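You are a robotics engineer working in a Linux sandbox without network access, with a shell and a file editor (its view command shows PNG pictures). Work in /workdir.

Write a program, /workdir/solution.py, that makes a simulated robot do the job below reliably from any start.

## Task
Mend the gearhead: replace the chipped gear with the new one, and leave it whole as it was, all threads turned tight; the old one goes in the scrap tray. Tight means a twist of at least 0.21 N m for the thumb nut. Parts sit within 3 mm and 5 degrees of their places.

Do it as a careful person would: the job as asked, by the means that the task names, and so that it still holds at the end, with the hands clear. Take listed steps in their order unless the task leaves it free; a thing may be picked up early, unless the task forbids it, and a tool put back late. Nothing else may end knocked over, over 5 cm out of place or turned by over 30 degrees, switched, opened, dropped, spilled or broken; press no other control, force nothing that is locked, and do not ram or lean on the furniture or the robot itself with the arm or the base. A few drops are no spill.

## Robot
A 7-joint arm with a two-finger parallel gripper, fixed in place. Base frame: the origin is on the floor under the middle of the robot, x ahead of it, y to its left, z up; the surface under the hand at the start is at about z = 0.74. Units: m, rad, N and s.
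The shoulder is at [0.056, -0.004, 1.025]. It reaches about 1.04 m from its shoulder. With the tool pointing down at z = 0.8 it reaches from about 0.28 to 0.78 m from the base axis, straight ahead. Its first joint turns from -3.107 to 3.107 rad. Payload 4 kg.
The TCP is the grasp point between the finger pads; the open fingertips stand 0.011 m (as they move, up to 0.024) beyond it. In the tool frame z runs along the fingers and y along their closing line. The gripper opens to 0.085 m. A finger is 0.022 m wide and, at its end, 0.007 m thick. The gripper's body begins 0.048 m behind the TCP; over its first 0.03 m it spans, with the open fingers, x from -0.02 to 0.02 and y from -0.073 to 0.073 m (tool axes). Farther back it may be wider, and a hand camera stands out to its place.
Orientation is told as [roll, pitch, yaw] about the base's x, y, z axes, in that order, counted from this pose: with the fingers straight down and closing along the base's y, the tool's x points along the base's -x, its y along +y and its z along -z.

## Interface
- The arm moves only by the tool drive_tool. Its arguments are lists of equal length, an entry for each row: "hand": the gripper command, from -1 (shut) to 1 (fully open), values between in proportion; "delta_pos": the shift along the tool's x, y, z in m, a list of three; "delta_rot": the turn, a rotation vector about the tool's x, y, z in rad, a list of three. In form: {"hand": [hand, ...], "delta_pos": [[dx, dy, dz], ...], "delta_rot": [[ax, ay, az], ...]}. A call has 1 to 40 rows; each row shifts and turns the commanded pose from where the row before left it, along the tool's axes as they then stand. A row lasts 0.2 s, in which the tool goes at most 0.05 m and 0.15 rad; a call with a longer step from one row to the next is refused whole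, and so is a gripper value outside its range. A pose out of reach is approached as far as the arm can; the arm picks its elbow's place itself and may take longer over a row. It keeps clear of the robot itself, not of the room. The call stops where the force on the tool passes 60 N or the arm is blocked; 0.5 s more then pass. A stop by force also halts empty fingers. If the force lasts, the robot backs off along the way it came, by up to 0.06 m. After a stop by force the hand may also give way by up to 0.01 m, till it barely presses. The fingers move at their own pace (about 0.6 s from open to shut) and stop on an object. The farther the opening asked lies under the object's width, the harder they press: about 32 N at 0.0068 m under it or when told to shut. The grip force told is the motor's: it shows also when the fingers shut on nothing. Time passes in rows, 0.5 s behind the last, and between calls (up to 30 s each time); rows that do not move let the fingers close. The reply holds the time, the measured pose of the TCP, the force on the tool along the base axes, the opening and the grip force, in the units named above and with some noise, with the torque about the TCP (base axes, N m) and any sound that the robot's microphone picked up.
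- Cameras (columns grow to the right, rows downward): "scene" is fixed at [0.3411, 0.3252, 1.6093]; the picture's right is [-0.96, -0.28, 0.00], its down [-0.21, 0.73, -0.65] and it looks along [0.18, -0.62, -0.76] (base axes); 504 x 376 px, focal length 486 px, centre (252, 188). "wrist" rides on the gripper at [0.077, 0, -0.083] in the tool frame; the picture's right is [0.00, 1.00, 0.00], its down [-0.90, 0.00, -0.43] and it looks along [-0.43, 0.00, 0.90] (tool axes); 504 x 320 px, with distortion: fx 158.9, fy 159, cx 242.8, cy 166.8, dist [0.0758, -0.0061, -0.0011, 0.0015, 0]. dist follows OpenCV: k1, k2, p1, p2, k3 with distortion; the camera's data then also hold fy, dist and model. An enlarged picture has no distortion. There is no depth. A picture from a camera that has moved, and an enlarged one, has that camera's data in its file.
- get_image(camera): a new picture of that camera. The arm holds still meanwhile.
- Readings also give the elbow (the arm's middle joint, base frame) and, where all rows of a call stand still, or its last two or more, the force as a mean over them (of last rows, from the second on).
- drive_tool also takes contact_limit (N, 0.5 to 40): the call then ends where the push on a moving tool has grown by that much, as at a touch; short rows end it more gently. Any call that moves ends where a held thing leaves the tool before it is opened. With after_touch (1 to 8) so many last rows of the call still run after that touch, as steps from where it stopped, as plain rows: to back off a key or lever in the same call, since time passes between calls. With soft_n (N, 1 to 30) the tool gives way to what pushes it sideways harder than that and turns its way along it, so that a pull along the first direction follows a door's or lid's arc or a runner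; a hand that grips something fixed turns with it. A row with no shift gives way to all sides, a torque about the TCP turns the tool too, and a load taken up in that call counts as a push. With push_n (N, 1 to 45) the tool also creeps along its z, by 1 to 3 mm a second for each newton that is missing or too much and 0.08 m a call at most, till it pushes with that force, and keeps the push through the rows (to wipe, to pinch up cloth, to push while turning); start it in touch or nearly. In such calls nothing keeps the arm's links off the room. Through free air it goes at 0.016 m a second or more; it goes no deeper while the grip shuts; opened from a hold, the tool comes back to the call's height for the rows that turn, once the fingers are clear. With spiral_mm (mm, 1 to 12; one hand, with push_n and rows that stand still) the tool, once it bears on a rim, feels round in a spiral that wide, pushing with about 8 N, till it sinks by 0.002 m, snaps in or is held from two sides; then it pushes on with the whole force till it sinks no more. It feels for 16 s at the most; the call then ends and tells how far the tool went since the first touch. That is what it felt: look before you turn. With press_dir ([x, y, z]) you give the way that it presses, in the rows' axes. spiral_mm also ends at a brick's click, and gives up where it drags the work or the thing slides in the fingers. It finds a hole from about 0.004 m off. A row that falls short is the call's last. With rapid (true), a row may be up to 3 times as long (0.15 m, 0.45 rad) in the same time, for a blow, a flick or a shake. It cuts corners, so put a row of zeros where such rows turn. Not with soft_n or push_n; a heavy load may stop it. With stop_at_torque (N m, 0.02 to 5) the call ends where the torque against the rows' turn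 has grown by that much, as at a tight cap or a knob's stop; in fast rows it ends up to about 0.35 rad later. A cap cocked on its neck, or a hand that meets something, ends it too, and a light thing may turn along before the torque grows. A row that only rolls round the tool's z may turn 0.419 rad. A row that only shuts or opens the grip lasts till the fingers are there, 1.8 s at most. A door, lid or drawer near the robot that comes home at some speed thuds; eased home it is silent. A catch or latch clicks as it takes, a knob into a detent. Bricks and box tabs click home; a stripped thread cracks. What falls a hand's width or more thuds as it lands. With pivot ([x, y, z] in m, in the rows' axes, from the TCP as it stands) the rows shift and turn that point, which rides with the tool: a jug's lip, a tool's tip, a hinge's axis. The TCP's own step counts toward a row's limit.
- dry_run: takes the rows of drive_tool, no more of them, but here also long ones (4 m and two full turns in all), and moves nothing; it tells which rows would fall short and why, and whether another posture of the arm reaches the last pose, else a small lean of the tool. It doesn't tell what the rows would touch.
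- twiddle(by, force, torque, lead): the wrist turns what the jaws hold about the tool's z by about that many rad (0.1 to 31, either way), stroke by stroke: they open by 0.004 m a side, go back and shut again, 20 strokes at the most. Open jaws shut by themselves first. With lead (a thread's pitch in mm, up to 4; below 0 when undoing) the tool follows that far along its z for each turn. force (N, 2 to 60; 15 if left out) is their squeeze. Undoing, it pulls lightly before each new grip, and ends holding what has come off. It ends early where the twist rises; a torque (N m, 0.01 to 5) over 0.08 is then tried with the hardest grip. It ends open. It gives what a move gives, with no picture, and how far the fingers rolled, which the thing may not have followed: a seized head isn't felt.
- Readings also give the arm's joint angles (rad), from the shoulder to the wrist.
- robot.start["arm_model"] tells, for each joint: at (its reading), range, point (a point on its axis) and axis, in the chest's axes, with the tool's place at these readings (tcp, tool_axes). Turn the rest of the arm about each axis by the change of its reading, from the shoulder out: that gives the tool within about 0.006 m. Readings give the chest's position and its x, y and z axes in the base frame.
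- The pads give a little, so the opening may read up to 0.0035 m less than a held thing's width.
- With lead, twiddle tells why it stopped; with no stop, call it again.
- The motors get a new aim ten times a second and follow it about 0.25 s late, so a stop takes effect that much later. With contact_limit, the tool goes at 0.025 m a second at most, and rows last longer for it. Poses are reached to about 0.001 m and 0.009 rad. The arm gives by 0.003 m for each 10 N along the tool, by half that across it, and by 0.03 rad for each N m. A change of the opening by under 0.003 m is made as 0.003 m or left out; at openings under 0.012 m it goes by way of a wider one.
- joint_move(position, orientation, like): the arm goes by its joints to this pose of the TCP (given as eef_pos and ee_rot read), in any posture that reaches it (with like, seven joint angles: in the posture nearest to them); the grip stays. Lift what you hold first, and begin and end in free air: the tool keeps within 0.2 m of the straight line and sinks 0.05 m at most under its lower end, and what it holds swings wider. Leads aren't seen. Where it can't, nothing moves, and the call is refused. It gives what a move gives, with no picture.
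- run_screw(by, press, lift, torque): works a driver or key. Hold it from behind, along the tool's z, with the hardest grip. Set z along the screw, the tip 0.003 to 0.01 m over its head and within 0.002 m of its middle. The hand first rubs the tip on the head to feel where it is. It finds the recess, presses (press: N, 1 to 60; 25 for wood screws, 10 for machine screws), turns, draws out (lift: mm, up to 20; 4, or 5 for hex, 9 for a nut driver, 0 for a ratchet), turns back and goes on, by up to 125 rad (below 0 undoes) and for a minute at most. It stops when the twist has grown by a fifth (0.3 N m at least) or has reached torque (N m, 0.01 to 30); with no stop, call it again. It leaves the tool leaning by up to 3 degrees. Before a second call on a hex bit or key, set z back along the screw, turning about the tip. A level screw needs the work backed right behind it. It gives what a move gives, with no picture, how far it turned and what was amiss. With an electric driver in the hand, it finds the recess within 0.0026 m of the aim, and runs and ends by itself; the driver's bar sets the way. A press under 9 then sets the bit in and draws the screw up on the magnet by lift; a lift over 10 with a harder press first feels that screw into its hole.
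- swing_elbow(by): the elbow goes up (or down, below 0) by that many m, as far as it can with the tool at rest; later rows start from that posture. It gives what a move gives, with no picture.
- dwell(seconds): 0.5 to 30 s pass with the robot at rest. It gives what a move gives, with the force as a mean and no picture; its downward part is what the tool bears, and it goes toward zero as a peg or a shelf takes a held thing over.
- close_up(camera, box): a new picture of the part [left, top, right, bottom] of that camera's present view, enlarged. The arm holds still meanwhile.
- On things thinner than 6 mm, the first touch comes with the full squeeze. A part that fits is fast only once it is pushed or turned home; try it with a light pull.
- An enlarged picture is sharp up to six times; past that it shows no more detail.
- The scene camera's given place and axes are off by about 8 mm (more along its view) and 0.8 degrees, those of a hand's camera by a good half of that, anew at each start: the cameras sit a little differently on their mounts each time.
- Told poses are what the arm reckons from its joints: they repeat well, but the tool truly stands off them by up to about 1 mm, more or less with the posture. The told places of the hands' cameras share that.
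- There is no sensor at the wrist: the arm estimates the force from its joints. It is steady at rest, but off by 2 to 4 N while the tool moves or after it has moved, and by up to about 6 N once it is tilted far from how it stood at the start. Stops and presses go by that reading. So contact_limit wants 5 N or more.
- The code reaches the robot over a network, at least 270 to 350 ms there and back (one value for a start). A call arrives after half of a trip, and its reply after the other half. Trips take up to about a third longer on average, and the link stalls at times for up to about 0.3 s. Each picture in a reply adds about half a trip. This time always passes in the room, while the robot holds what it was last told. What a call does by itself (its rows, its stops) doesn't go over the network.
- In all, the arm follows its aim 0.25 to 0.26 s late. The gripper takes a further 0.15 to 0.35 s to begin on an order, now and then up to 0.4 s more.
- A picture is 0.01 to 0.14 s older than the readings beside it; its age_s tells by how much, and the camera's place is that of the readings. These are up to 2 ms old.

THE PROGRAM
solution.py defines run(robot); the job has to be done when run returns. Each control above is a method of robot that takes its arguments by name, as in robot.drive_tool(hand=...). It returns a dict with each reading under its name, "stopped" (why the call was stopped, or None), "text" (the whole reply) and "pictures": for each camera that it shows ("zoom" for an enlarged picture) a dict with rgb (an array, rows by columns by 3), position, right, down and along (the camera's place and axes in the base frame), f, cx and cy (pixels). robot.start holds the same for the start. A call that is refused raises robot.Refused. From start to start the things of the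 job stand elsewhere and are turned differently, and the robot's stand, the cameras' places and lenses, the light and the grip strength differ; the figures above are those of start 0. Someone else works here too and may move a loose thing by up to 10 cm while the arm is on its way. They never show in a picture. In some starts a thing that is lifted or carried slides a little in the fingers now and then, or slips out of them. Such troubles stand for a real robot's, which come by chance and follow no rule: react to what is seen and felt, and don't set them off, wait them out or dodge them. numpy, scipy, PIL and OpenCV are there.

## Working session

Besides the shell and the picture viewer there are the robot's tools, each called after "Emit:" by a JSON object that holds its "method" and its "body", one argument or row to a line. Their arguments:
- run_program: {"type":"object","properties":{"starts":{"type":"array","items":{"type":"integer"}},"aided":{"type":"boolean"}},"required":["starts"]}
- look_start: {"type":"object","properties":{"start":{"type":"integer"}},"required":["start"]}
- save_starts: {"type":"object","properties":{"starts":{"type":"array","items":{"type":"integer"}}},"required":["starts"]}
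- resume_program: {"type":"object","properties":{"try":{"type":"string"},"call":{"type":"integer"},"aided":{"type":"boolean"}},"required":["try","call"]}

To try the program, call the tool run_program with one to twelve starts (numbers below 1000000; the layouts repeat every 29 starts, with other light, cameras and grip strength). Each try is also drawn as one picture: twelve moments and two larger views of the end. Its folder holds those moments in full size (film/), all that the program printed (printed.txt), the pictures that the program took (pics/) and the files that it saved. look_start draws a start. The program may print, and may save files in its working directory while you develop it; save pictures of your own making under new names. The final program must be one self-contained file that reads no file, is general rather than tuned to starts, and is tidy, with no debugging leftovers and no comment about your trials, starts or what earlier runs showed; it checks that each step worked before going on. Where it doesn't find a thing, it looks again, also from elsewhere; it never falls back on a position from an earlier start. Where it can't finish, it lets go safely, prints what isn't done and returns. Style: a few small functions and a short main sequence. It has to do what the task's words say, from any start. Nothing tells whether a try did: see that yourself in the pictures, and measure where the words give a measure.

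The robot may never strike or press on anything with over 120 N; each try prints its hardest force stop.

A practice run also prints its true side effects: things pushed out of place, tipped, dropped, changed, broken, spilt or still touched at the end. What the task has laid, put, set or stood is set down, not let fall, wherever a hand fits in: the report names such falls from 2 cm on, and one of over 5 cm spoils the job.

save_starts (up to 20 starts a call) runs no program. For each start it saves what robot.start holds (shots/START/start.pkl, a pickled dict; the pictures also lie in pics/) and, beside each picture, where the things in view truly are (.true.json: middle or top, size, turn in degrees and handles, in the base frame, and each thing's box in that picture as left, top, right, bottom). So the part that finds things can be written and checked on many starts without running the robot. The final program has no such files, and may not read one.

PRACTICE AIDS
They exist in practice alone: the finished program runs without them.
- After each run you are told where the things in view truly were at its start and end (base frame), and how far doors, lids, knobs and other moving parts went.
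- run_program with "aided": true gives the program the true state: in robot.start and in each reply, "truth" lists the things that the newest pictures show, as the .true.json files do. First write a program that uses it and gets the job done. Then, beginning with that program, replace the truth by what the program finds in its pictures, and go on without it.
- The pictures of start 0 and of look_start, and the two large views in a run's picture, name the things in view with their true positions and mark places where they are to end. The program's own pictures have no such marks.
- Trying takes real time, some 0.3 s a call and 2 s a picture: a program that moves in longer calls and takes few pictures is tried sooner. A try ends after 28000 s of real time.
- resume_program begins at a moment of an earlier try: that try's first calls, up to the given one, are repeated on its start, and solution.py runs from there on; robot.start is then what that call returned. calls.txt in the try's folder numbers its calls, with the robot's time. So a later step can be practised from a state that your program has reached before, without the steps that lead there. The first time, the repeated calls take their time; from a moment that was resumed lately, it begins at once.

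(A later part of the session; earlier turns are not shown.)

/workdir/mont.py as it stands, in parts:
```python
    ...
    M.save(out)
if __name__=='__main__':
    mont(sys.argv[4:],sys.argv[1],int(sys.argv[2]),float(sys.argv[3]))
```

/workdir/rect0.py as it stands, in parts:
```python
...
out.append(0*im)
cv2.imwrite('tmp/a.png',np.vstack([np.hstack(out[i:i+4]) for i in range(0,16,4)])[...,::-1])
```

Emit:
{"method": "run_program", "body": {
  "starts": [0,7,8,12],
  "aided": true
}}

```text
start 0: the program ran to its end; ended at 944 s after 488 calls; force stops 0; side effects: none; picture: runs/007_start0/film.png
truly, at the start (base frame, m): dressing wheel middle [0.53, -0.215, 0.778], turned -80.0 degrees; new gear middle [0.409, -0.471, 0.751], turned 71.0 degrees; gear cover middle [0.53, -0.18, 0.798], turned -90.0 degrees; guide plate middle [0.53, -0.18, 0.806], turned -90.0 degrees; thumb nut middle [0.53, -0.104, 0.819], turned -90.0 degrees; thumb nut middle [0.53, -0.256, 0.819], turned -90.0 degrees; scrap tray top [0.661, -0.479, 0.744], turned -66.0 degrees
truly, at the end (base frame, m): dressing wheel middle [0.53, -0.215, 0.778], turned -80.0 degrees; gear cover middle [0.53, -0.181, 0.798], turned -90.0 degrees; guide plate middle [0.531, -0.18, 0.806], turned -90.0 degrees; thumb nut middle [0.53, -0.104, 0.819], turned -117.0 degrees; thumb nut middle [0.541, 0.033, 0.748], turned 55.0 degrees; chipped gear middle [0.658, -0.477, 0.755], turned -89.0 degrees; scrap tray top [0.661, -0.479, 0.744], turned -66.0 degrees; leaflet middle [0.79, -0.102, 0.873], turned -105.0 degrees; scrap tray middle [0.661, -0.479, 0.757], turned -66.0 degrees
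2, -0.1046, 0.8407] [0.0, 0.0, -0.948] F [1.5, -1.0, 1.3] M [-0.41, 0.15, 0.08] o 0.03 g 31.7 j7 1.73  
  drive 852.0 [0.5301, -0.1042, 0.8395] [0.002, -0.003, 1.136] F [1.9, -1.5, -2.9] M [0.0, 0.09, -0.02] o 0.03 g 32.1 j7 -1.127  
stroke 4 foot 0.8128960687280763
  drive 853.4 [0.5303, -0.1037, 0.8401] [0.002, -0.003, 1.138] F [1.9, 1.0, -3.1] M [-0.18, 0.2, 0.04] o 0.042 g 0.1 j7 -1.129  
  drive 857.6 [0.5304, -0.1041, 0.8401] [0.002, 0.003, -0.942] F [0.6, 1.2, -0.3] M [-0.11, 0.04, 0.0] o 0.042 g 0.0 j7 1.803  
  drive 858.7 [0.5289, -0.1034, 0.84] [0.0, 0.004, -0.948] F [1.2, 1.0, -0.6] M [-0.1, 0.2, 0.02] o 0.042 g 0.0 j7 1.798  
snap 100 nutA_s4
   truth thumb nut [0.53, -0.104, 0.822] 146.0 0
  drive 861.2 [0.529, -0.1033, 0.8399] [0.005, 0.002, -0.948] F [1.4, 0.3, -0.4] M [-0.08, 0.2, 0.02] o 0.0304 g 31.4 j7 1.796  
  drive 862.2 [0.5291, -0.1032, 0.8398] [-0.003, 0.0, -0.948] F [-1.4, 1.8, 2.1] M [0.12, 0.26, 0.0] o 0.0304 g 30.9 j7 1.792  
  drive 866.4 [0.5297, -0.1051, 0.8386] [0.0, 0.007, 1.131] F [-1.4, -2.6, -1.9] M [-0.09, 0.24, -0.06] o 0.0304 g 31.8 j7 -1.152  
stroke 5 foot 0.8119960687280763
  drive 867.9 [0.5307, -0.1047, 0.8395] [0.0, 0.009, 1.14] F [0.7, 0.8, -1.6] M [-0.13, 0.06, -0.06] o 0.0424 g 0.1 j7 -1.15  
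  drive 872.0 [0.5305, -0.1047, 0.8395] [-0.004, -0.002, -0.941] F [0.2, 1.1, 0.2] M [-0.19, -0.06, -0.16] o 0.0424 g 0.0 j7 1.71  
  drive 873.0 [0.5302, -0.1032, 0.8391] [-0.005, 0.0, -0.946] F [0.2, 0.9, 0.4] M [-0.03, -0.11, -0.07] o 0.0424 g 0.0 j7 1.705  
snap 101 nutA_s5
   truth thumb nut [0.53, -0.104, 0.821] -94.0 0
  drive 875.1 [0.5296, -0.1037, 0.839] [-0.002, -0.003, -0.948] F [0.0, 0.8, 0.1] M [-0.09, 0.03, -0.1] o 0.0295 g 31.0 j7 1.702  
  twidd 936.2 [0.5296, -0.1041, 0.8372] [0.002, -0.005, 2.365] F [0.8, 0.6, -1.7] M [0.01, 0.13, 0.06] o 0.0444 g 0.0 j7 -0.522 the twist at the wrist rose to the torque asked for ['fingers rolled: 13.282', 'strokes: 6']
snap 102 nutA_t0
   truth thumb nut [0.53, -0.104, 0.819] -117.0 0
  drive 938.0 [0.5294, -0.104, 0.8853] [-0.002, -0.001, 2.363] F [0.4, 0.8, -2.2] M [-0.14, 0.03, 0.0] o 0.0476 g 0.0 j7 -0.525  
  drive 940.3 [0.5296, -0.1037, 0.8845] [0.002, 0.0, 1.571] F [1.0, 1.2, -0.8] M [-0.13, 0.09, 0.08] o 0.0853 g 0.1 j7 -0.967  
snap 103 nutA_done_wide
   truth thumb nut [0.53, -0.104, 0.819] -117.0 0
snap 104 nutA_done
  drive 943.5 [0.5, -0.1797, 0.9501] [-0.002, 0.0, 1.571] F [1.0, 0.8, -0.7] M [-0.14, 0.15, -0.01] o 0.0853 g 0.1 j7 -0.852  
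snap 105 end

start 7: the program ran to its end; ended at 995 s after 483 calls; force stops 0; side effects: none; picture: runs/007_start7/film.png
truly, at the start (base frame, m): new gear middle [0.192, -0.396, 0.751], turned 143.0 degrees; gear cover middle [0.318, -0.502, 0.798], turned -135.0 degrees; guide plate middle [0.318, -0.502, 0.806], turned -135.0 degrees; thumb nut middle [0.372, -0.448, 0.819], turned -135.0 degrees; thumb nut middle [0.264, -0.556, 0.819], turned -135.0 degrees; scrap tray top [0.131, -0.666, 0.744], turned 21.0 degrees; scrap tray middle [0.131, -0.666, 0.757], turned 21.0 degrees
truly, at the end (base frame, m): dressing wheel middle [0.293, -0.527, 0.778], turned -125.0 degrees; gear cover middle [0.318, -0.503, 0.798], turned -135.0 degrees; guide plate middle [0.319, -0.502, 0.806], turned -135.0 degrees; thumb nut middle [0.372, -0.448, 0.819], turned -163.0 degrees; thumb nut middle [0.264, -0.556, 0.819], turned -160.0 degrees; chipped gear middle [0.131, -0.667, 0.755], turned -135.0 degrees; scrap tray top [0.131, -0.666, 0.744], turned 21.0 degrees; leaflet middle [0.475, -0.679, 0.873], turned -146.0 degrees; scrap tray middle [0.131, -0.666, 0.757], turned 21.0 degrees
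04, 0.002, -1.728] F [-0.7, 2.2, 3.8] M [-0.07, 0.52, 0.15] o 0.0305 g 31.6 j7 1.773  
  drive 902.6 [0.3715, -0.4479, 0.8418] [0.0, 0.002, 0.352] F [-2.7, 3.8, 5.4] M [0.1, 0.17, 0.11] o 0.0305 g 31.8 j7 -1.216  
stroke 4 foot 0.8151960687280763
  drive 904.3 [0.3716, -0.4479, 0.8418] [-0.002, 0.002, 0.352] F [1.4, -0.6, 1.2] M [0.05, 0.16, 0.09] o 0.0425 g 0.0 j7 -1.215  
  drive 908.6 [0.3723, -0.4491, 0.8398] [0.007, 0.002, -1.733] F [1.5, 0.6, 1.0] M [-0.08, 0.52, -0.04] o 0.0425 g 0.2 j7 1.726  
  drive 909.7 [0.3722, -0.4474, 0.8403] [-0.007, -0.004, -1.726] F [1.9, -2.1, 1.4] M [0.31, 0.36, 0.03] o 0.0425 g 0.0 j7 1.724  
snap 100 nutA_s4
   truth thumb nut [0.372, -0.448, 0.822] 103.0 0
  drive 912.1 [0.3717, -0.4473, 0.8405] [-0.007, -0.004, -1.726] F [-0.4, -1.2, 1.5] M [0.3, 0.4, 0.04] o 0.0305 g 31.8 j7 1.724  
  drive 913.3 [0.3716, -0.4473, 0.8404] [-0.004, 0.002, -1.726] F [-1.3, 1.5, 3.0] M [0.31, 0.47, -0.01] o 0.0305 g 31.7 j7 1.731  
  drive 917.4 [0.3704, -0.4484, 0.8404] [-0.002, -0.005, 0.349] F [-3.2, 2.8, 2.5] M [-0.05, 0.46, 0.04] o 0.0305 g 31.4 j7 -1.182  
stroke 5 foot 0.8137960687280763
  drive 919.3 [0.3705, -0.4483, 0.8404] [-0.002, -0.005, 0.349] F [1.6, 1.1, -0.3] M [-0.11, 0.39, 0.04] o 0.0425 g 0.1 j7 -1.182  
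  drive 923.7 [0.3716, -0.4491, 0.8392] [0.005, 0.004, -1.719] F [0.9, -0.5, 0.7] M [0.06, 0.31, 0.11] o 0.0425 g 0.0 j7 1.737  
  drive 924.7 [0.3723, -0.4476, 0.8403] [0.002, -0.005, -1.731] F [0.4, -1.1, 1.2] M [0.17, 0.21, 0.1] o 0.0425 g 0.0 j7 1.717  
snap 101 nutA_s5
   truth thumb nut [0.372, -0.448, 0.821] -137.0 0
  drive 926.8 [0.3717, -0.448, 0.8397] [-0.007, -0.004, -1.732] F [-1.8, -1.4, 0.4] M [0.18, 0.26, -0.01] o 0.0293 g 32.1 j7 1.719  
  twidd 987.5 [0.3711, -0.4488, 0.8381] [0.009, 0.003, 1.574] F [0.7, 0.6, 1.7] M [0.02, 0.28, 0.18] o 0.0444 g 0.1 j7 -0.534 the twist at the wrist rose to the torque asked for ['fingers rolled: 13.299', 'strokes: 6']
snap 102 nutA_t0
   truth thumb nut [0.372, -0.448, 0.819] -163.0 0
  drive 989.2 [0.371, -0.4488, 0.8849] [0.005, -0.004, 1.574] F [1.6, -1.1, 0.6] M [0.34, 0.45, 0.02] o 0.0475 g 0.0 j7 -0.532  
  drive 991.0 [0.3714, -0.449, 0.8848] [0.002, -0.002, 0.789] F [0.5, 0.1, 0.2] M [-0.06, 0.29, 0.11] o 0.0852 g 0.1 j7 -0.99  
snap 103 nutA_done_wide
   truth thumb nut [0.372, -0.448, 0.819] -163.0 0
snap 104 nutA_done
  drive 994.3 [0.2968, -0.4808, 0.9492] [0.002, 0.0, 0.789] F [0.9, 0.6, 1.2] M [0.0, 0.3, 0.15] o 0.0852 g 0.0 j7 -0.883  
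snap 105 end

start 8: the program ran to its end; ended at 990 s after 488 calls; force stops 0; side effects: none; picture: runs/007_start8/film.png
truly, at the start (base frame, m): dressing wheel middle [0.258, -0.562, 0.778], turned -125.0 degrees; new gear middle [0.113, -0.466, 0.751], turned 171.0 degrees; gear cover middle [0.283, -0.537, 0.798], turned -135.0 degrees; guide plate middle [0.283, -0.537, 0.806], turned -135.0 degrees; thumb nut middle [0.337, -0.484, 0.819], turned -135.0 degrees; thumb nut middle [0.229, -0.591, 0.819], turned -135.0 degrees; scrap tray top [0.127, -0.706, 0.744], turned -152.0 degrees
truly, at the end (base frame, m): dressing wheel middle [0.258, -0.562, 0.778], turned -125.0 degrees; gear cover middle [0.283, -0.538, 0.798], turned -135.0 degrees; guide plate middle [0.282, -0.537, 0.806], turned -135.0 degrees; thumb nut middle [0.337, -0.484, 0.819], turned -158.0 degrees; thumb nut middle [0.229, -0.591, 0.819], turned -158.0 degrees; chipped gear middle [0.125, -0.706, 0.755], turned -135.0 degrees; scrap tray top [0.127, -0.706, 0.744], turned -152.0 degrees; scrap tray middle [0.127, -0.706, 0.757], turned -152.0 degrees; leaflet middle [0.534, -0.702, 0.873], turned -144.0 degrees
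 -1.728] F [0.8, 0.1, 1.4] M [0.16, -0.23, 0.08] o 0.03 g 35.9 j7 1.876  
  drive 900.1 [0.3364, -0.4838, 0.8398] [-0.002, 0.001, 0.353] F [1.0, -1.9, -0.8] M [-0.06, 0.08, -0.05] o 0.03 g 35.8 j7 -1.141  
stroke 4 foot 0.8131960687280763
  drive 901.5 [0.3368, -0.483, 0.8397] [-0.002, 0.001, 0.353] F [0.1, -0.7, -0.6] M [0.03, 0.14, 0.11] o 0.042 g 0.1 j7 -1.143  
  drive 905.9 [0.3364, -0.4833, 0.8402] [0.0, -0.003, -1.735] F [-0.2, -0.3, -0.9] M [0.07, 0.01, 0.13] o 0.042 g 0.1 j7 1.827  
  drive 906.9 [0.3364, -0.4834, 0.8401] [0.0, -0.003, -1.728] F [-0.1, -0.2, -0.9] M [0.07, 0.0, 0.18] o 0.042 g 0.1 j7 1.834  
snap 100 nutA_s4
   truth thumb nut [0.337, -0.484, 0.822] 101.0 0
  drive 909.1 [0.3372, -0.4834, 0.8404] [0.0, -0.003, -1.723] F [2.1, -1.2, -1.1] M [0.16, -0.1, 0.13] o 0.0305 g 35.9 j7 1.84  
  drive 910.2 [0.3372, -0.4835, 0.8403] [0.0, 0.004, -1.722] F [1.5, -1.0, 2.0] M [0.14, -0.13, 0.07] o 0.0305 g 35.6 j7 1.848  
  drive 914.4 [0.3367, -0.4837, 0.8388] [-0.002, -0.007, 0.352] F [1.2, -4.5, -0.9] M [0.21, -0.25, 0.04] o 0.0305 g 36.1 j7 -1.101  
stroke 5 foot 0.8121960687280763
  drive 915.8 [0.3362, -0.4827, 0.8386] [0.005, 0.0, 0.361] F [-1.0, -1.7, -1.0] M [0.23, -0.29, 0.11] o 0.0425 g 0.1 j7 -1.101  
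  drive 920.0 [0.337, -0.4829, 0.839] [0.004, 0.002, -1.721] F [-1.7, -0.4, -0.3] M [0.12, -0.23, 0.0] o 0.0425 g 0.0 j7 1.855  
  drive 921.0 [0.3362, -0.4831, 0.839] [-0.007, 0.005, -1.726] F [-2.1, -1.2, -0.6] M [0.3, -0.27, 0.09] o 0.0425 g 0.1 j7 1.857  
snap 101 nutA_s5
   truth thumb nut [0.337, -0.484, 0.821] -140.0 0
  drive 923.8 [0.3373, -0.4834, 0.8394] [-0.003, 0.005, -1.726] F [-0.4, -1.9, -0.8] M [0.18, -0.3, -0.02] o 0.0295 g 35.7 j7 1.857  
  twidd 983.3 [0.3376, -0.4835, 0.8362] [0.016, -0.007, 2.106] F [-1.1, -2.0, -0.7] M [0.24, -0.24, 0.11] o 0.0451 g 0.1 j7 -0.009 the twist at the wrist rose to the torque asked for ['fingers rolled: 12.811', 'strokes: 6']
snap 102 nutA_t0
   truth thumb nut [0.337, -0.484, 0.819] -158.0 0
  drive 985.1 [0.3375, -0.4833, 0.8856] [0.004, -0.004, 2.108] F [-1.1, -0.8, -1.4] M [0.13, -0.08, 0.04] o 0.0451 g 0.0 j7 0.005  
  drive 987.0 [0.3376, -0.4833, 0.8851] [0.0, -0.002, 0.781] F [-1.6, -0.7, -0.4] M [0.09, -0.2, 0.14] o 0.0852 g 0.0 j7 -0.791  
snap 103 nutA_done_wide
   truth thumb nut [0.337, -0.484, 0.819] -158.0 0
snap 104 nutA_done
  drive 989.6 [0.2619, -0.5161, 0.9506] [0.0, -0.004, 0.785] F [-0.5, -1.3, -0.6] M [0.19, -0.12, 0.1] o 0.0852 g 0.0 j7 -0.695  
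snap 105 end

start 12: the program ran to its end; ended at 950 s after 491 calls; force stops 0; side effects: none; picture: runs/007_start12/film.png
truly, at the start (base frame, m): dressing wheel middle [0.329, -0.633, 0.778], turned -125.0 degrees; new gear middle [0.239, -0.575, 0.751], turned -152.0 degrees; gear cover middle [0.354, -0.608, 0.798], turned -135.0 degrees; guide plate middle [0.354, -0.608, 0.806], turned -135.0 degrees; thumb nut middle [0.407, -0.554, 0.819], turned -135.0 degrees; thumb nut middle [0.3, -0.662, 0.819], turned -135.0 degrees; scrap tray top [0.21, -0.825, 0.744], turned 8.0 degrees
truly, at the end (base frame, m): dressing wheel middle [0.329, -0.633, 0.778], turned -125.0 degrees; spacer bush middle [0.353, -0.498, 0.749], turned -140.0 degrees; gear cover middle [0.354, -0.608, 0.798], turned -135.0 degrees; guide plate middle [0.345, -0.501, 0.744], turned -152.0 degrees; thumb nut middle [0.75, -0.365, 0.748], turned 68.0 degrees; thumb nut middle [0.3, -0.662, 0.819], turned -135.0 degrees; chipped gear middle [0.209, -0.822, 0.755], turned -133.0 degrees; scrap tray top [0.21, -0.825, 0.744], turned 8.0 degrees; leaflet middle [0.58, -0.652, 0.873], turned -138.0 degrees; scrap tray middle [0.21, -0.825, 0.757], turned 8.0 degrees
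s so far: 7']
stroke 4 foot 0.8245960687280762
  drive 914.2 [0.4079, -0.5548, 0.8508] [-0.002, 0.003, 0.356] F [1.9, 0.6, -1.7] M [-0.22, 0.28, 0.17] o 0.042 g 0.0 j7 -1.414  ['stops so far: 7']
  drive 918.6 [0.4076, -0.5552, 0.8512] [0.0, -0.005, -1.723] F [0.6, 0.7, -0.1] M [-0.13, -0.02, 0.07] o 0.042 g 0.0 j7 2.046  ['stops so far: 7']
  drive 920.4 [0.4087, -0.5537, 0.8519] [-0.002, 0.002, -1.733] F [1.0, 2.0, -2.3] M [-0.4, 0.15, 0.08] o 0.042 g 0.1 j7 2.037  ['stops so far: 7']
snap 97 nutA_s4
   truth thumb nut [0.3, -0.662, 0.819] -135.0 0
  drive 923.1 [0.4079, -0.5538, 0.8508] [-0.002, 0.0, -1.735] F [0.9, 0.9, -0.6] M [-0.23, 0.15, 0.14] o 0.0 g 27.9 j7 2.037  ['stops so far: 7']
  drive 924.1 [0.4079, -0.5547, 0.8496] [-0.002, 0.002, -1.733] F [1.1, -0.2, -0.6] M [-0.03, 0.18, 0.15] o 0.0 g 28.4 j7 2.04  ['stops so far: 7']
  drive 928.7 [0.4085, -0.5545, 0.8508] [0.0, 0.0, 0.347] F [0.9, 0.7, -2.2] M [-0.15, 0.09, 0.15] o 0.0 g 27.7 j7 -1.419  ['stops so far: 7']
stroke 5 foot 0.8241960687280763
  drive 930.2 [0.4081, -0.5546, 0.8505] [0.002, 0.0, 0.349] F [0.2, 0.8, -2.7] M [-0.17, -0.01, 0.15] o 0.0416 g 0.1 j7 -1.419  ['stops so far: 7']
  drive 935.0 [0.4078, -0.5539, 0.8503] [0.0, 0.005, -1.733] F [0.3, 0.3, -1.8] M [-0.07, 0.05, 0.2] o 0.0416 g 0.1 j7 2.042  ['stops so far: 7']
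  drive 936.1 [0.4076, -0.5543, 0.8499] [0.002, -0.002, -1.728] F [0.1, -0.3, -1.2] M [0.01, 0.02, 0.18] o 0.0416 g 0.1 j7 2.04  ['stops so far: 7']
snap 98 nutA_s5
   truth thumb nut [0.3, -0.662, 0.819] -135.0 0
  drive 938.6 [0.4078, -0.5545, 0.8499] [0.002, -0.002, -1.728] F [0.1, -0.5, -0.9] M [0.05, 0.05, 0.16] o 0.0 g 28.4 j7 2.04  ['stops so far: 7']
  twidd 941.0 [0.4078, -0.5544, 0.8499] [0.002, -0.002, -1.728] F [0.2, -0.5, -0.9] M [0.06, 0.05, 0.18] o 0.0 g 28.7 j7 2.04 the jaws are shut, and hold nothing ['stops so far: 7', 'fingers rolled: 0.0', 'strokes: 0']
snap 99 nutA_t0
   truth thumb nut [0.3, -0.662, 0.819] -135.0 0
  drive 943.0 [0.4079, -0.5547, 0.8855] [-0.005, 0.0, -1.728] F [2.1, -0.2, -0.7] M [-0.12, 0.33, 0.11] o 0.0463 g 0.1 j7 2.072  ['stops so far: 7']
  drive 947.1 [0.4087, -0.5547, 0.8852] [0.0, 0.005, 0.785] F [1.9, -0.7, -0.8] M [-0.09, 0.15, 0.23] o 0.0853 g 0.2 j7 -1.016  ['stops so far: 7']
snap 100 nutA_done_wide
   truth thumb nut [0.3, -0.662, 0.819] -135.0 0
  drive 949.3 [0.3317, -0.5873, 0.9503] [0.002, -0.005, 0.791] F [0.6, -1.7, -1.6] M [0.15, -0.01, 0.23] o 0.0853 g 0.0 j7 -0.923  ['stops so far: 7']
snap 101 end
```

```bash
cd /workdir; ls runs
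```

```text
001_start0
003_start0
004_start0
005_start0
006_start0
007_start0
007_start12
007_start7
007_start8
```

```bash
cd /workdir/runs; for s in 0 7 8 12; do echo "== $s"; grep -E "^(snap|PULL|INSERT|NUT|   truth)" 007_start$s/printed.txt | awk '/^snap/{n=$3;next} /truth/{ $1="";$2="";$3="";printf "%s:%s; ",n,$0;next} {printf "%s; ",substr($0,1,34)}' | sed 's/, /,/g; s/\.0 / /g; s/  */ /g; s/0\.\([0-9]\)/.\1/g' | cut -c1-3600; echo; done | head -4;  grep -n -E "reach|thud|crack|left|sound" 007_start*/printed.txt | cut -c1-60,150-330 | head -20
```

```text
== 0
: [.53,-.18,.798] -90 0; : [.409,-.471,.751] 71 0; : [.661,-.479,.744] -66 None; nutA_on_wide: [.53,-.104,.819] -90 0; PULL 8 False; PULL 9 True; nutA_held: [.53,-.104,.843] 55 0; nutA_low: [.43,-.03,.759] 55 1; nutA_parked_wide: [.43,-.03,.748] 55 0; nutB_on_wide: [.53,-.256,.819] -90 0; PULL 8 False; PULL 9 True; nutB_held: [.53,-.256,.843] 55 1; nutB_low: [.53,-.021,.761] 55 1; nutB_parked_wide: [.53,-.02,.748] 55 0; plate0_before_wide: [.53,-.18,.806] -90 0; plate0_held: [.53,-.181,.839] -90 0; plate_low: [.4,.13,.757] -90 0; plate_parked_wide: [.4,.13,.744] -90 0; cover0_before_wide: [.53,-.18,.798] -90 0; cover0_held: [.53,-.181,.859] -90 0; cover_low: [.51,.129,.776] -90 1; cover_parked_wide: [.51,.129,.764] -90 0; spacer0_before_wide: [.53,-.173,.79] -90 0; spacer0_held: [.531,-.173,.841] -90 0; spacer_low: [.435,-.105,.757] -90 0; spacer_parked_wide: [.435,-.106,.746] -90 0; old0_before_wide: [.529,-.173,.773] -90 0; old0_held: [.527,-.172,.845] -90 0; tray: [.661,-.479,.744] -66 None; tray_done: [.658,-.477,.755] -89 0; new_before_wide: [.409,-.471,.751] 71 0; new_held: [.409,-.47,.846] 71 0; new_over: [.53,-.173,.817] 71 0; INSERT new gear gap -.00013057232; new_in: [.53,-.173,.773] 68 0; new_done_wide: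 [.53,-.173,.773] 68 0; spacer1_before_wide: [.435,-.106,.746] -90 0; spacer1_held: [.434,-.107,.841] -90 0; spacer_over: [.53,-.173,.812] -90 0; INSERT spacer bush gap -.00010250; spacer_in: [.53,-.173,.79] -90 0; spacer_done_wide: [.53,-.173,.79] -90 0; cover1_before_wide: [.51,.129,.764] -90 0; cover1_held: [.51,.128,.859] -90 0; cover_over: [.53,-.18,.856] -91 0; INSERT gear cover gap .0002383788; cover_in: [.53,-.18,.798] -90 0; cover_done_wide: [.53,-.181,.798] -90 0; plate1_before_wide: [.4,.13,.744] -90 0; plate1_held: [.399,.13,.839] -90 0; plate_over: [.53,-.18,.836] -90 0; INSERT guide plate gap -.00034565; plate_in: [.531,-.18,.806] -90 0; plate_done_wide: [.531,-.18,.806] -90 0; nutB1_before_wide: [.53,-.02,.748] 55 0; nutB1_held: [.541,.033,.748] 55 0; nutB_over: [.43,-.03,.748] 55 0; NUT foot .8198960687280763; PULL True; nutB_s0: [.43,-.03,.748] 55 0; PULL True; nutB_s1: [.43,-.03,.748] 55 0; PULL True; nutB_s2: [.43,-.03,.748] 55 0; nutB_s3: [.43,-.03,.748] 55 0; nutB_s4: [.43,-.03,.748] 55 0; nutB_s5: [.43,-.03,.748] 55 0; nutB_t0: [.43,-.03,.748] 55 0; nutB_done_wide: [.43,-.03,.748] 55 0; nutA1_before_wide: [.43,-.03,.748] 55 0; nutA1_held: [.43,-.03,.843] 55 1; nutA_over: [.53,-.104,.839] -90 1; NUT foot .8178960687280763; PULL False; nutA_s0: [.53,-.104,.825] 30 0; PULL False; nutA_s1: [.53,-.104,.824] 148 0; PULL False; nutA_s2: [.53,-.104,.824] -92 0; nutA_s3: [.53,-.104,.823] 28 0; nutA_s4: [.53,-.104,.822] 146 0; nutA_s5: [.53,-.104,.821] -94 0; nutA_t0: [.53,-.104,.819] -117 0; nutA_done_wide: [.53,-.104,.819] -117 0; 

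== 7
007_start0/printed.txt:446:  drive 654.5 [0.5312, -0.2553, 018 stopped in row 3: the held thing left the tool; the commanded pose is now the measured one 
007_start0/printed.txt:451:  drive 661.6 [0.5315, -0.2559, 0.06  ['out of reach, approached as far as the arm can: row 8 (row 8: joint 7 at its end (1 is at the shoulder); short by 0.0 m and 0.279 rad)']
007_start12/printed.txt:180:  drive 349.1 [0.411, -0.4696, 01.049 stopped in row 5: the held thing left the tool; the commanded pose is now the measured one 
007_start12/printed.txt:324:  drive 513.6 [0.3621, -0.6604, .206  ['out of reach, approached as far as the arm can: row 2 (row 2: joint 4 at its end (1 is at the shoulder); short by 0.011 m and 0.0 rad)']
007_start12/printed.txt:325:  drive 514.9 [0.3614, -0.6627, -1.21  ['out of reach, approached as far as the arm can: row 1 (row 1: joint 4 at its end (1 is at the shoulder); short by 0.021 m and 0.0 rad)']
007_start12/printed.txt:326:  drive 516.3 [0.3614, -0.6639, 1.208  ['out of reach, approached as far as the arm can: row 1 (row 1: joint 4 at its end (1 is at the shoulder); short by 0.02 m and 0.0 rad)']
007_start12/printed.txt:327:  drive 518.4 [0.3608, -0.6662,  -1.201  ['out of reach, approached as far as the arm can: row 4 (row 4: joint 4 at its end (1 is at the shoulder); short by 0.004 m and 0.0 rad)']
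007_start12/printed.txt:332:  drive 521.9 [0.3599, -0.665, 01.197  ['out of reach, approached as far as the arm can: row 1 (row 1: joint 4 at its end (1 is at the shoulder); short by 0.007 m and 0.017 rad)']
007_start12/printed.txt:333:  drive 524.3 [0.3595, -0.664, 0-1.189  ['out of reach, approached as far as the arm can: row 1 (row 1: joint 4 at its end (1 is at the shoulder); short by 0.021 m and 0.017 rad)']
007_start12/printed.txt:335:  drive 526.8 [0.3584, -0.6621, -1.199  ['out of reach, approached as far as the arm can: row 1 (row 1: joint 4 at its end (1 is at the shoulder); short by 0.024 m and 0.017 rad)']
007_start12/printed.txt:381:  drive 582.7 [0.3473, -0.5039, -1.122 stopped in row 3: the held thing left the tool; the commanded pose is now the measured one 
```

```bash
cd /workdir/runs; grep -n -A14 "nutB1_before$" 007_start0/printed.txt | cut -c1-150; echo; sed -n '168,190p;372,384p' 007_start12/printed.txt | cut -c1-150; grep -E "^(PULL|INSERT|NUT)" 007_start{7,8,12}/printed.txt | cut -c5-50 | tr '\n' ';'
```

```text
405:snap 80 nutB1_before
406-  drive 592.7 [0.5302, -0.0192, 0.8158] [-0.003, 0.0, 1.571] F [-0.7, 1.3, -1.0] M [-0.14, -0.03, -0.08] o 0.0484 g 0.0 j7 -0.956  
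407-  drive 593.7 [0.5299, -0.0205, 0.7919] [-0.003, -0.002, 1.571] F [-1.0, 0.0, -0.7] M [-0.02, -0.18, 0.01] o 0.0484 g 0.0 j7 -0.925  
408-  drive 594.8 [0.5307, -0.0204, 0.7915] [0.004, 0.004, 1.572] F [-1.4, 0.5, -0.3] M [0.0, -0.16, 0.01] o 0.0484 g 0.0 j7 -0.935  
409-  drive 595.9 [0.5285, -0.0192, 0.7909] [0.0, -0.009, 1.569] F [-0.6, 0.2, -0.6] M [-0.09, -0.07, -0.04] o 0.0484 g 0.0 j7 -0.922  
410-  drive 597.8 [0.5305, -0.0203, 0.767] [-0.002, 0.0, 1.571] F [0.1, 0.6, 0.9] M [-0.05, -0.02, -0.09] o 0.0484 g 0.0 j7 -0.885  
411-  drive 599.4 [0.5304, -0.0204, 0.7669] [-0.004, 0.0, 1.571] F [0.3, 0.5, 0.8] M [-0.04, 0.0, -0.09] o 0.0 g 26.1 j7 -0.883  
412-  drive 602.7 [0.5315, -0.0199, 0.862] [0.003, 0.003, 1.571] F [1.0, 0.7, -0.7] M [-0.04, 0.06, -0.11] o 0.0 g 25.7 j7 -1.012  
413-snap 81 nutB1_held
414-   truth thumb nut [0.541, 0.033, 0.748] 55.0 0
415-  drive 609.5 [0.5294, -0.2556, 0.8619] [0.001, -0.001, -0.941] F [0.5, 0.7, -0.9] M [-0.05, 0.02, 0.01] o 0.0 g 26.0 j7 2.573  
416-  drive 610.5 [0.5303, -0.2565, 0.8579] [0.0, -0.002, -0.944] F [0.3, 1.2, -0.6] M [-0.19, 0.09, -0.02] o 0.0 g 25.8 j7 2.569  
417-  drive 611.6 [0.5303, -0.2565, 0.8581] [0.002, -0.002, -0.944] F [0.3, 1.1, -0.8] M [-0.19, 0.09, -0.01] o 0.0 g 25.6 j7 2.569  
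418-  drive 612.8 [0.5299, -0.2557, 0.8571] [-0.007, 0.002, -0.935] F [0.7, 1.0, -0.9] M [-0.19, 0.07, -0.02] o 0.0 g 26.1 j7 2.58  
419-snap 82 nutB_over

snap 21 plate0_before_wide
   truth guide plate [0.354, -0.608, 0.806] -135.0 0
snap 22 plate0_before
  drive 337.9 [0.3532, -0.6085, 0.8705] [0.002, 0.001, 0.787] F [1.1, 1.8, -1.9] M [-0.44, 0.06, 0.23] o 0.0624 g 0.1 j7 -1.011  
  drive 339.1 [0.3537, -0.6077, 0.8516] [0.002, 0.001, 0.787] F [2.3, -0.5, -3.1] M [-0.05, 0.39, 0.18] o 0.0624 g 0.1 j7 -1.002  
  drive 340.2 [0.3547, -0.6086, 0.8498] [0.004, 0.002, 0.778] F [1.3, -0.9, -1.8] M [-0.05, 0.26, 0.15] o 0.0624 g 0.1 j7 -1.014  
  drive 341.2 [0.3535, -0.6073, 0.8513] [-0.01, 0.0, 0.787] F [-0.1, -0.1, -2.2] M [-0.17, -0.05, 0.21] o 0.0624 g 0.0 j7 -0.99  
  drive 343.2 [0.3544, -0.6081, 0.8253] [0.004, 0.002, 0.787] F [-0.1, 0.4, -0.8] M [-0.29, -0.05, 0.19] o 0.0624 g 0.0 j7 -0.993  
  drive 345.1 [0.3543, -0.608, 0.8251] [0.004, 0.0, 0.787] F [0.0, 1.1, 0.2] M [-0.17, -0.1, 0.17] o 0.042 g 38.9 j7 -0.993  
  drive 347.0 [0.354, -0.6081, 0.8584] [0.002, 0.0, 0.787] F [-0.1, 1.1, -3.2] M [-0.36, -0.08, 0.07] o 0.042 g 38.6 j7 -1.011  
snap 23 plate0_held
   truth guide plate [0.354, -0.608, 0.84] -135.0 0
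  drive 349.1 [0.411, -0.4696, 0.8592] [-0.004, -0.003, 0.785] F [1.3, 0.5, -2.2] M [-0.07, 0.12, 0.11] o 0.0 g 30.5 j7 -1.049 stopped in row 5: the h
  drive 351.2 [0.4809, -0.2969, 0.776] [-0.002, -0.001, 0.785] F [0.7, -0.6, -1.2] M [-0.13, 0.09, 0.09] o 0.0 g 30.5 j7 -1.222  
snap 24 plate_low
   truth guide plate [0.34, -0.494, 0.753] -144.0 173
  drive 354.5 [0.4816, -0.2971, 0.7642] [0.0, -0.002, 0.785] F [1.4, -0.7, -1.2] M [-0.04, 0.07, 0.23] o 0.0 g 30.8 j7 -1.213 stopped in row 9: the fo
  drive 356.1 [0.4808, -0.2972, 0.7645] [0.003, 0.003, 0.785] F [1.2, 0.5, 0.1] M [-0.26, 0.05, 0.24] o 0.0616 g 0.2 j7 -1.216  
  drive 357.9 [0.4814, -0.2967, 0.8082] [-0.004, 0.0, 0.786] F [-1.0, -0.6, -3.9] M [-0.13, -0.12, 0.08] o 0.0704 g 0.0 j7 -1.253  
snap 25 plate_parked_wide
   truth guide plate [0.34, -0.494, 0.753] -144.0 173
  drive 359.8 [0.4815, -0.2975, 0.8709] [0.003, 0.0, 0.786] F [0.2, 1.5, -1.9] M [-0.49, 0.0, 0.06] o 0.0704 g 0.1 j7 -1.309  
  drive 362.4 [0.3538, -0.6074, 0.8682] [0.007, -0.001, 0.786] F [0.5, -0.4, -2.0] M [-0.05, 0.1, 0.16] o 0.0853 g 0.1 j7 -1.019  
  drive 571.8 [0.4818, -0.2982, 0.8087] [0.002, 0.002, 0.785] F [1.6, -0.3, -0.8] M [-0.09, 0.1, 0.21] o 0.0853 g 0.0 j7 -1.267  
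snap 69 plate1_before_wide
   truth guide plate [0.347, -0.504, 0.75] -149.0 174
  drive 573.7 [0.4816, -0.2975, 0.8087] [0.002, 0.002, 0.785] F [2.4, -0.1, -0.5] M [-0.11, 0.22, 0.17] o 0.0624 g 0.1 j7 -1.267  
  drive 575.9 [0.3476, -0.5049, 0.7877] [0.005, -0.007, 0.544] F [1.2, 1.3, -3.5] M [-0.36, 0.12, 0.16] o 0.0624 g 0.2 j7 -1.11  
  drive 577.0 [0.3476, -0.5032, 0.7892] [-0.005, -0.002, 0.544] F [0.7, -0.8, -1.0] M [-0.09, 0.1, 0.14] o 0.0624 g 0.1 j7 -1.107  
  drive 578.0 [0.3469, -0.5042, 0.7875] [0.0, 0.007, 0.545] F [1.8, 1.3, -2.2] M [-0.42, 0.29, 0.15] o 0.0624 g 0.0 j7 -1.114  
  drive 579.7 [0.3474, -0.5048, 0.7812] [-0.005, 0.002, 0.536] F [-0.7, -0.5, -1.2] M [-0.07, -0.13, 0.13] o 0.0624 g 0.0 j7 -1.112 stopped in row 4: 
  drive 581.5 [0.3473, -0.5043, 0.7815] [0.0, -0.002, 0.536] F [-0.4, 0.7, -0.3] M [-0.3, -0.03, 0.23] o 0.0 g 28.6 j7 -1.114  
  drive 582.7 [0.3473, -0.5039, 0.7991] [-0.002, -0.002, 0.536] F [0.8, 0.5, -3.5] M [-0.25, 0.15, 0.14] o 0.0 g 29.3 j7 -1.122 stopped in row 3: the 
snap 70 plate1_held
   truth guide plate [0.347, -0.504, 0.75] -149.0 174
  drive 585.0 [0.3441, -0.556, 0.8] [0.129, -0.08, 0.787] F [-0.6, 3.5, 1.3] M [-0.37, 0.2, 0.17] o 0.0 g 30.4 j7 -0.986 stopped in row 3: the arm was
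start7/printed.txt:PULL 8 False;start7/printed.txt:PULL 9 True;start7/printed.txt:PULL 8 False;start7/printed.txt:PULL 9 True;start7/printed.txt:INSERT new gear gap -0.0001;start7/printed.txt:INSERT spacer bush gap 0.00;start7/printed.txt:INSERT gear cover gap 0.000;start7/printed.txt:INSERT guide plate gap 0.00;start7/printed.txt:NUT foot 0.8178960687280763;start7/printed.txt:PULL False;start7/printed.txt:PULL False;start7/printed.txt:PULL False;start7/printed.txt:NUT foot 0.8181960687280763;start7/printed.txt:PULL False;start7/printed.txt:PULL False;start7/printed.txt:PULL False;start8/printed.txt:PULL 8 False;start8/printed.txt:PULL 9 True;start8/printed.txt:PULL 8 False;start8/printed.txt:PULL 9 True;start8/printed.txt:INSERT new gear gap -0.0001;start8/printed.txt:INSERT spacer bush gap 0.00;start8/printed.txt:INSERT gear cover gap 3.837;start8/printed.txt:INSERT guide plate gap -4.5;start8/printed.txt:NUT foot 0.8181960687280763;start8/printed.txt:PULL False;start8/printed.txt:PULL False;start8/printed.txt:PULL False;start8/printed.txt:NUT foot 0.8178960687280763;start8/printed.txt:PULL False;start8/printed.txt:PULL False;start8/printed.txt:PULL False;start12/printed.txt:PULL 8 False;start12/printed.txt:PULL 9 True;start12/printed.txt:PULL 8 False;start12/printed.txt:PULL 9 True;start12/printed.txt:INSERT new gear gap 0.0303;start12/printed.txt:INSERT spacer bush gap 0.0;start12/printed.txt:INSERT gear cover gap 0.00;start12/printed.txt:INSERT guide plate gap -0.;start12/printed.txt:NUT foot 0.818496068728076;start12/printed.txt:PULL False;start12/printed.txt:PULL False;start12/printed.txt:PULL False;start12/printed.txt:NUT foot 0.828796068728076;start12/printed.txt:PULL True;start12/printed.txt:PULL True;start12/printed.txt:PULL True;
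```

```bash
cd /workdir; cat > pm.py <<'E'
import sys,glob,pickle,cv2,numpy as np
def tile(ims,cols,scale=1,out='tmp/a.png'):
    h=max(i.shape[0] for i in ims);w=max(i.shape[1] for i in ims)
    ims=[np.pad(i,((0,h-i.shape[0]),(0,w-i.shape[1]),(0,0))) for i in ims]
    while len(ims)%cols: ims.append(0*ims[0])
    M=np.vstack([np.hstack(ims[i:i+cols]) for i in range(0,len(ims),cols)])
    if scale!=1: M=cv2.resize(M,None,fx=scale,fy=scale,interpolation=cv2.INTER_AREA if scale<1 else cv2.INTER_CUBIC)
    cv2.imwrite(out,M[...,::-1])
if __name__=='__main__':
    ims=[]
    for g in sys.argv[3:]:
        for f in sorted(glob.glob(g)):
            im=pickle.load(open(f,'rb'))['pic']['rgb'].copy(); cv2.putText(im,f.split('start')[1][:-4],(3,16),0,0.55,(0,255,0),1); ims.append(im)
    tile(ims,int(sys.argv[1]),float(sys.argv[2]))
E
D=runs/007_start8; python3 pm.py 4 0.9 "$D/00[1-8]_*" "$D/*_empty.pkl" "$D/*plate_parked.pkl" "$D/*cover_parked.pkl" "$D/*spacer_parked.pkl" "$D/*nutA_parked.pkl" "$D/*new_before.pkl" "$D/*_over.pkl" "$D/*new_done.pkl" "$D/*tray_done.pkl"
```

```text
(no output)
```

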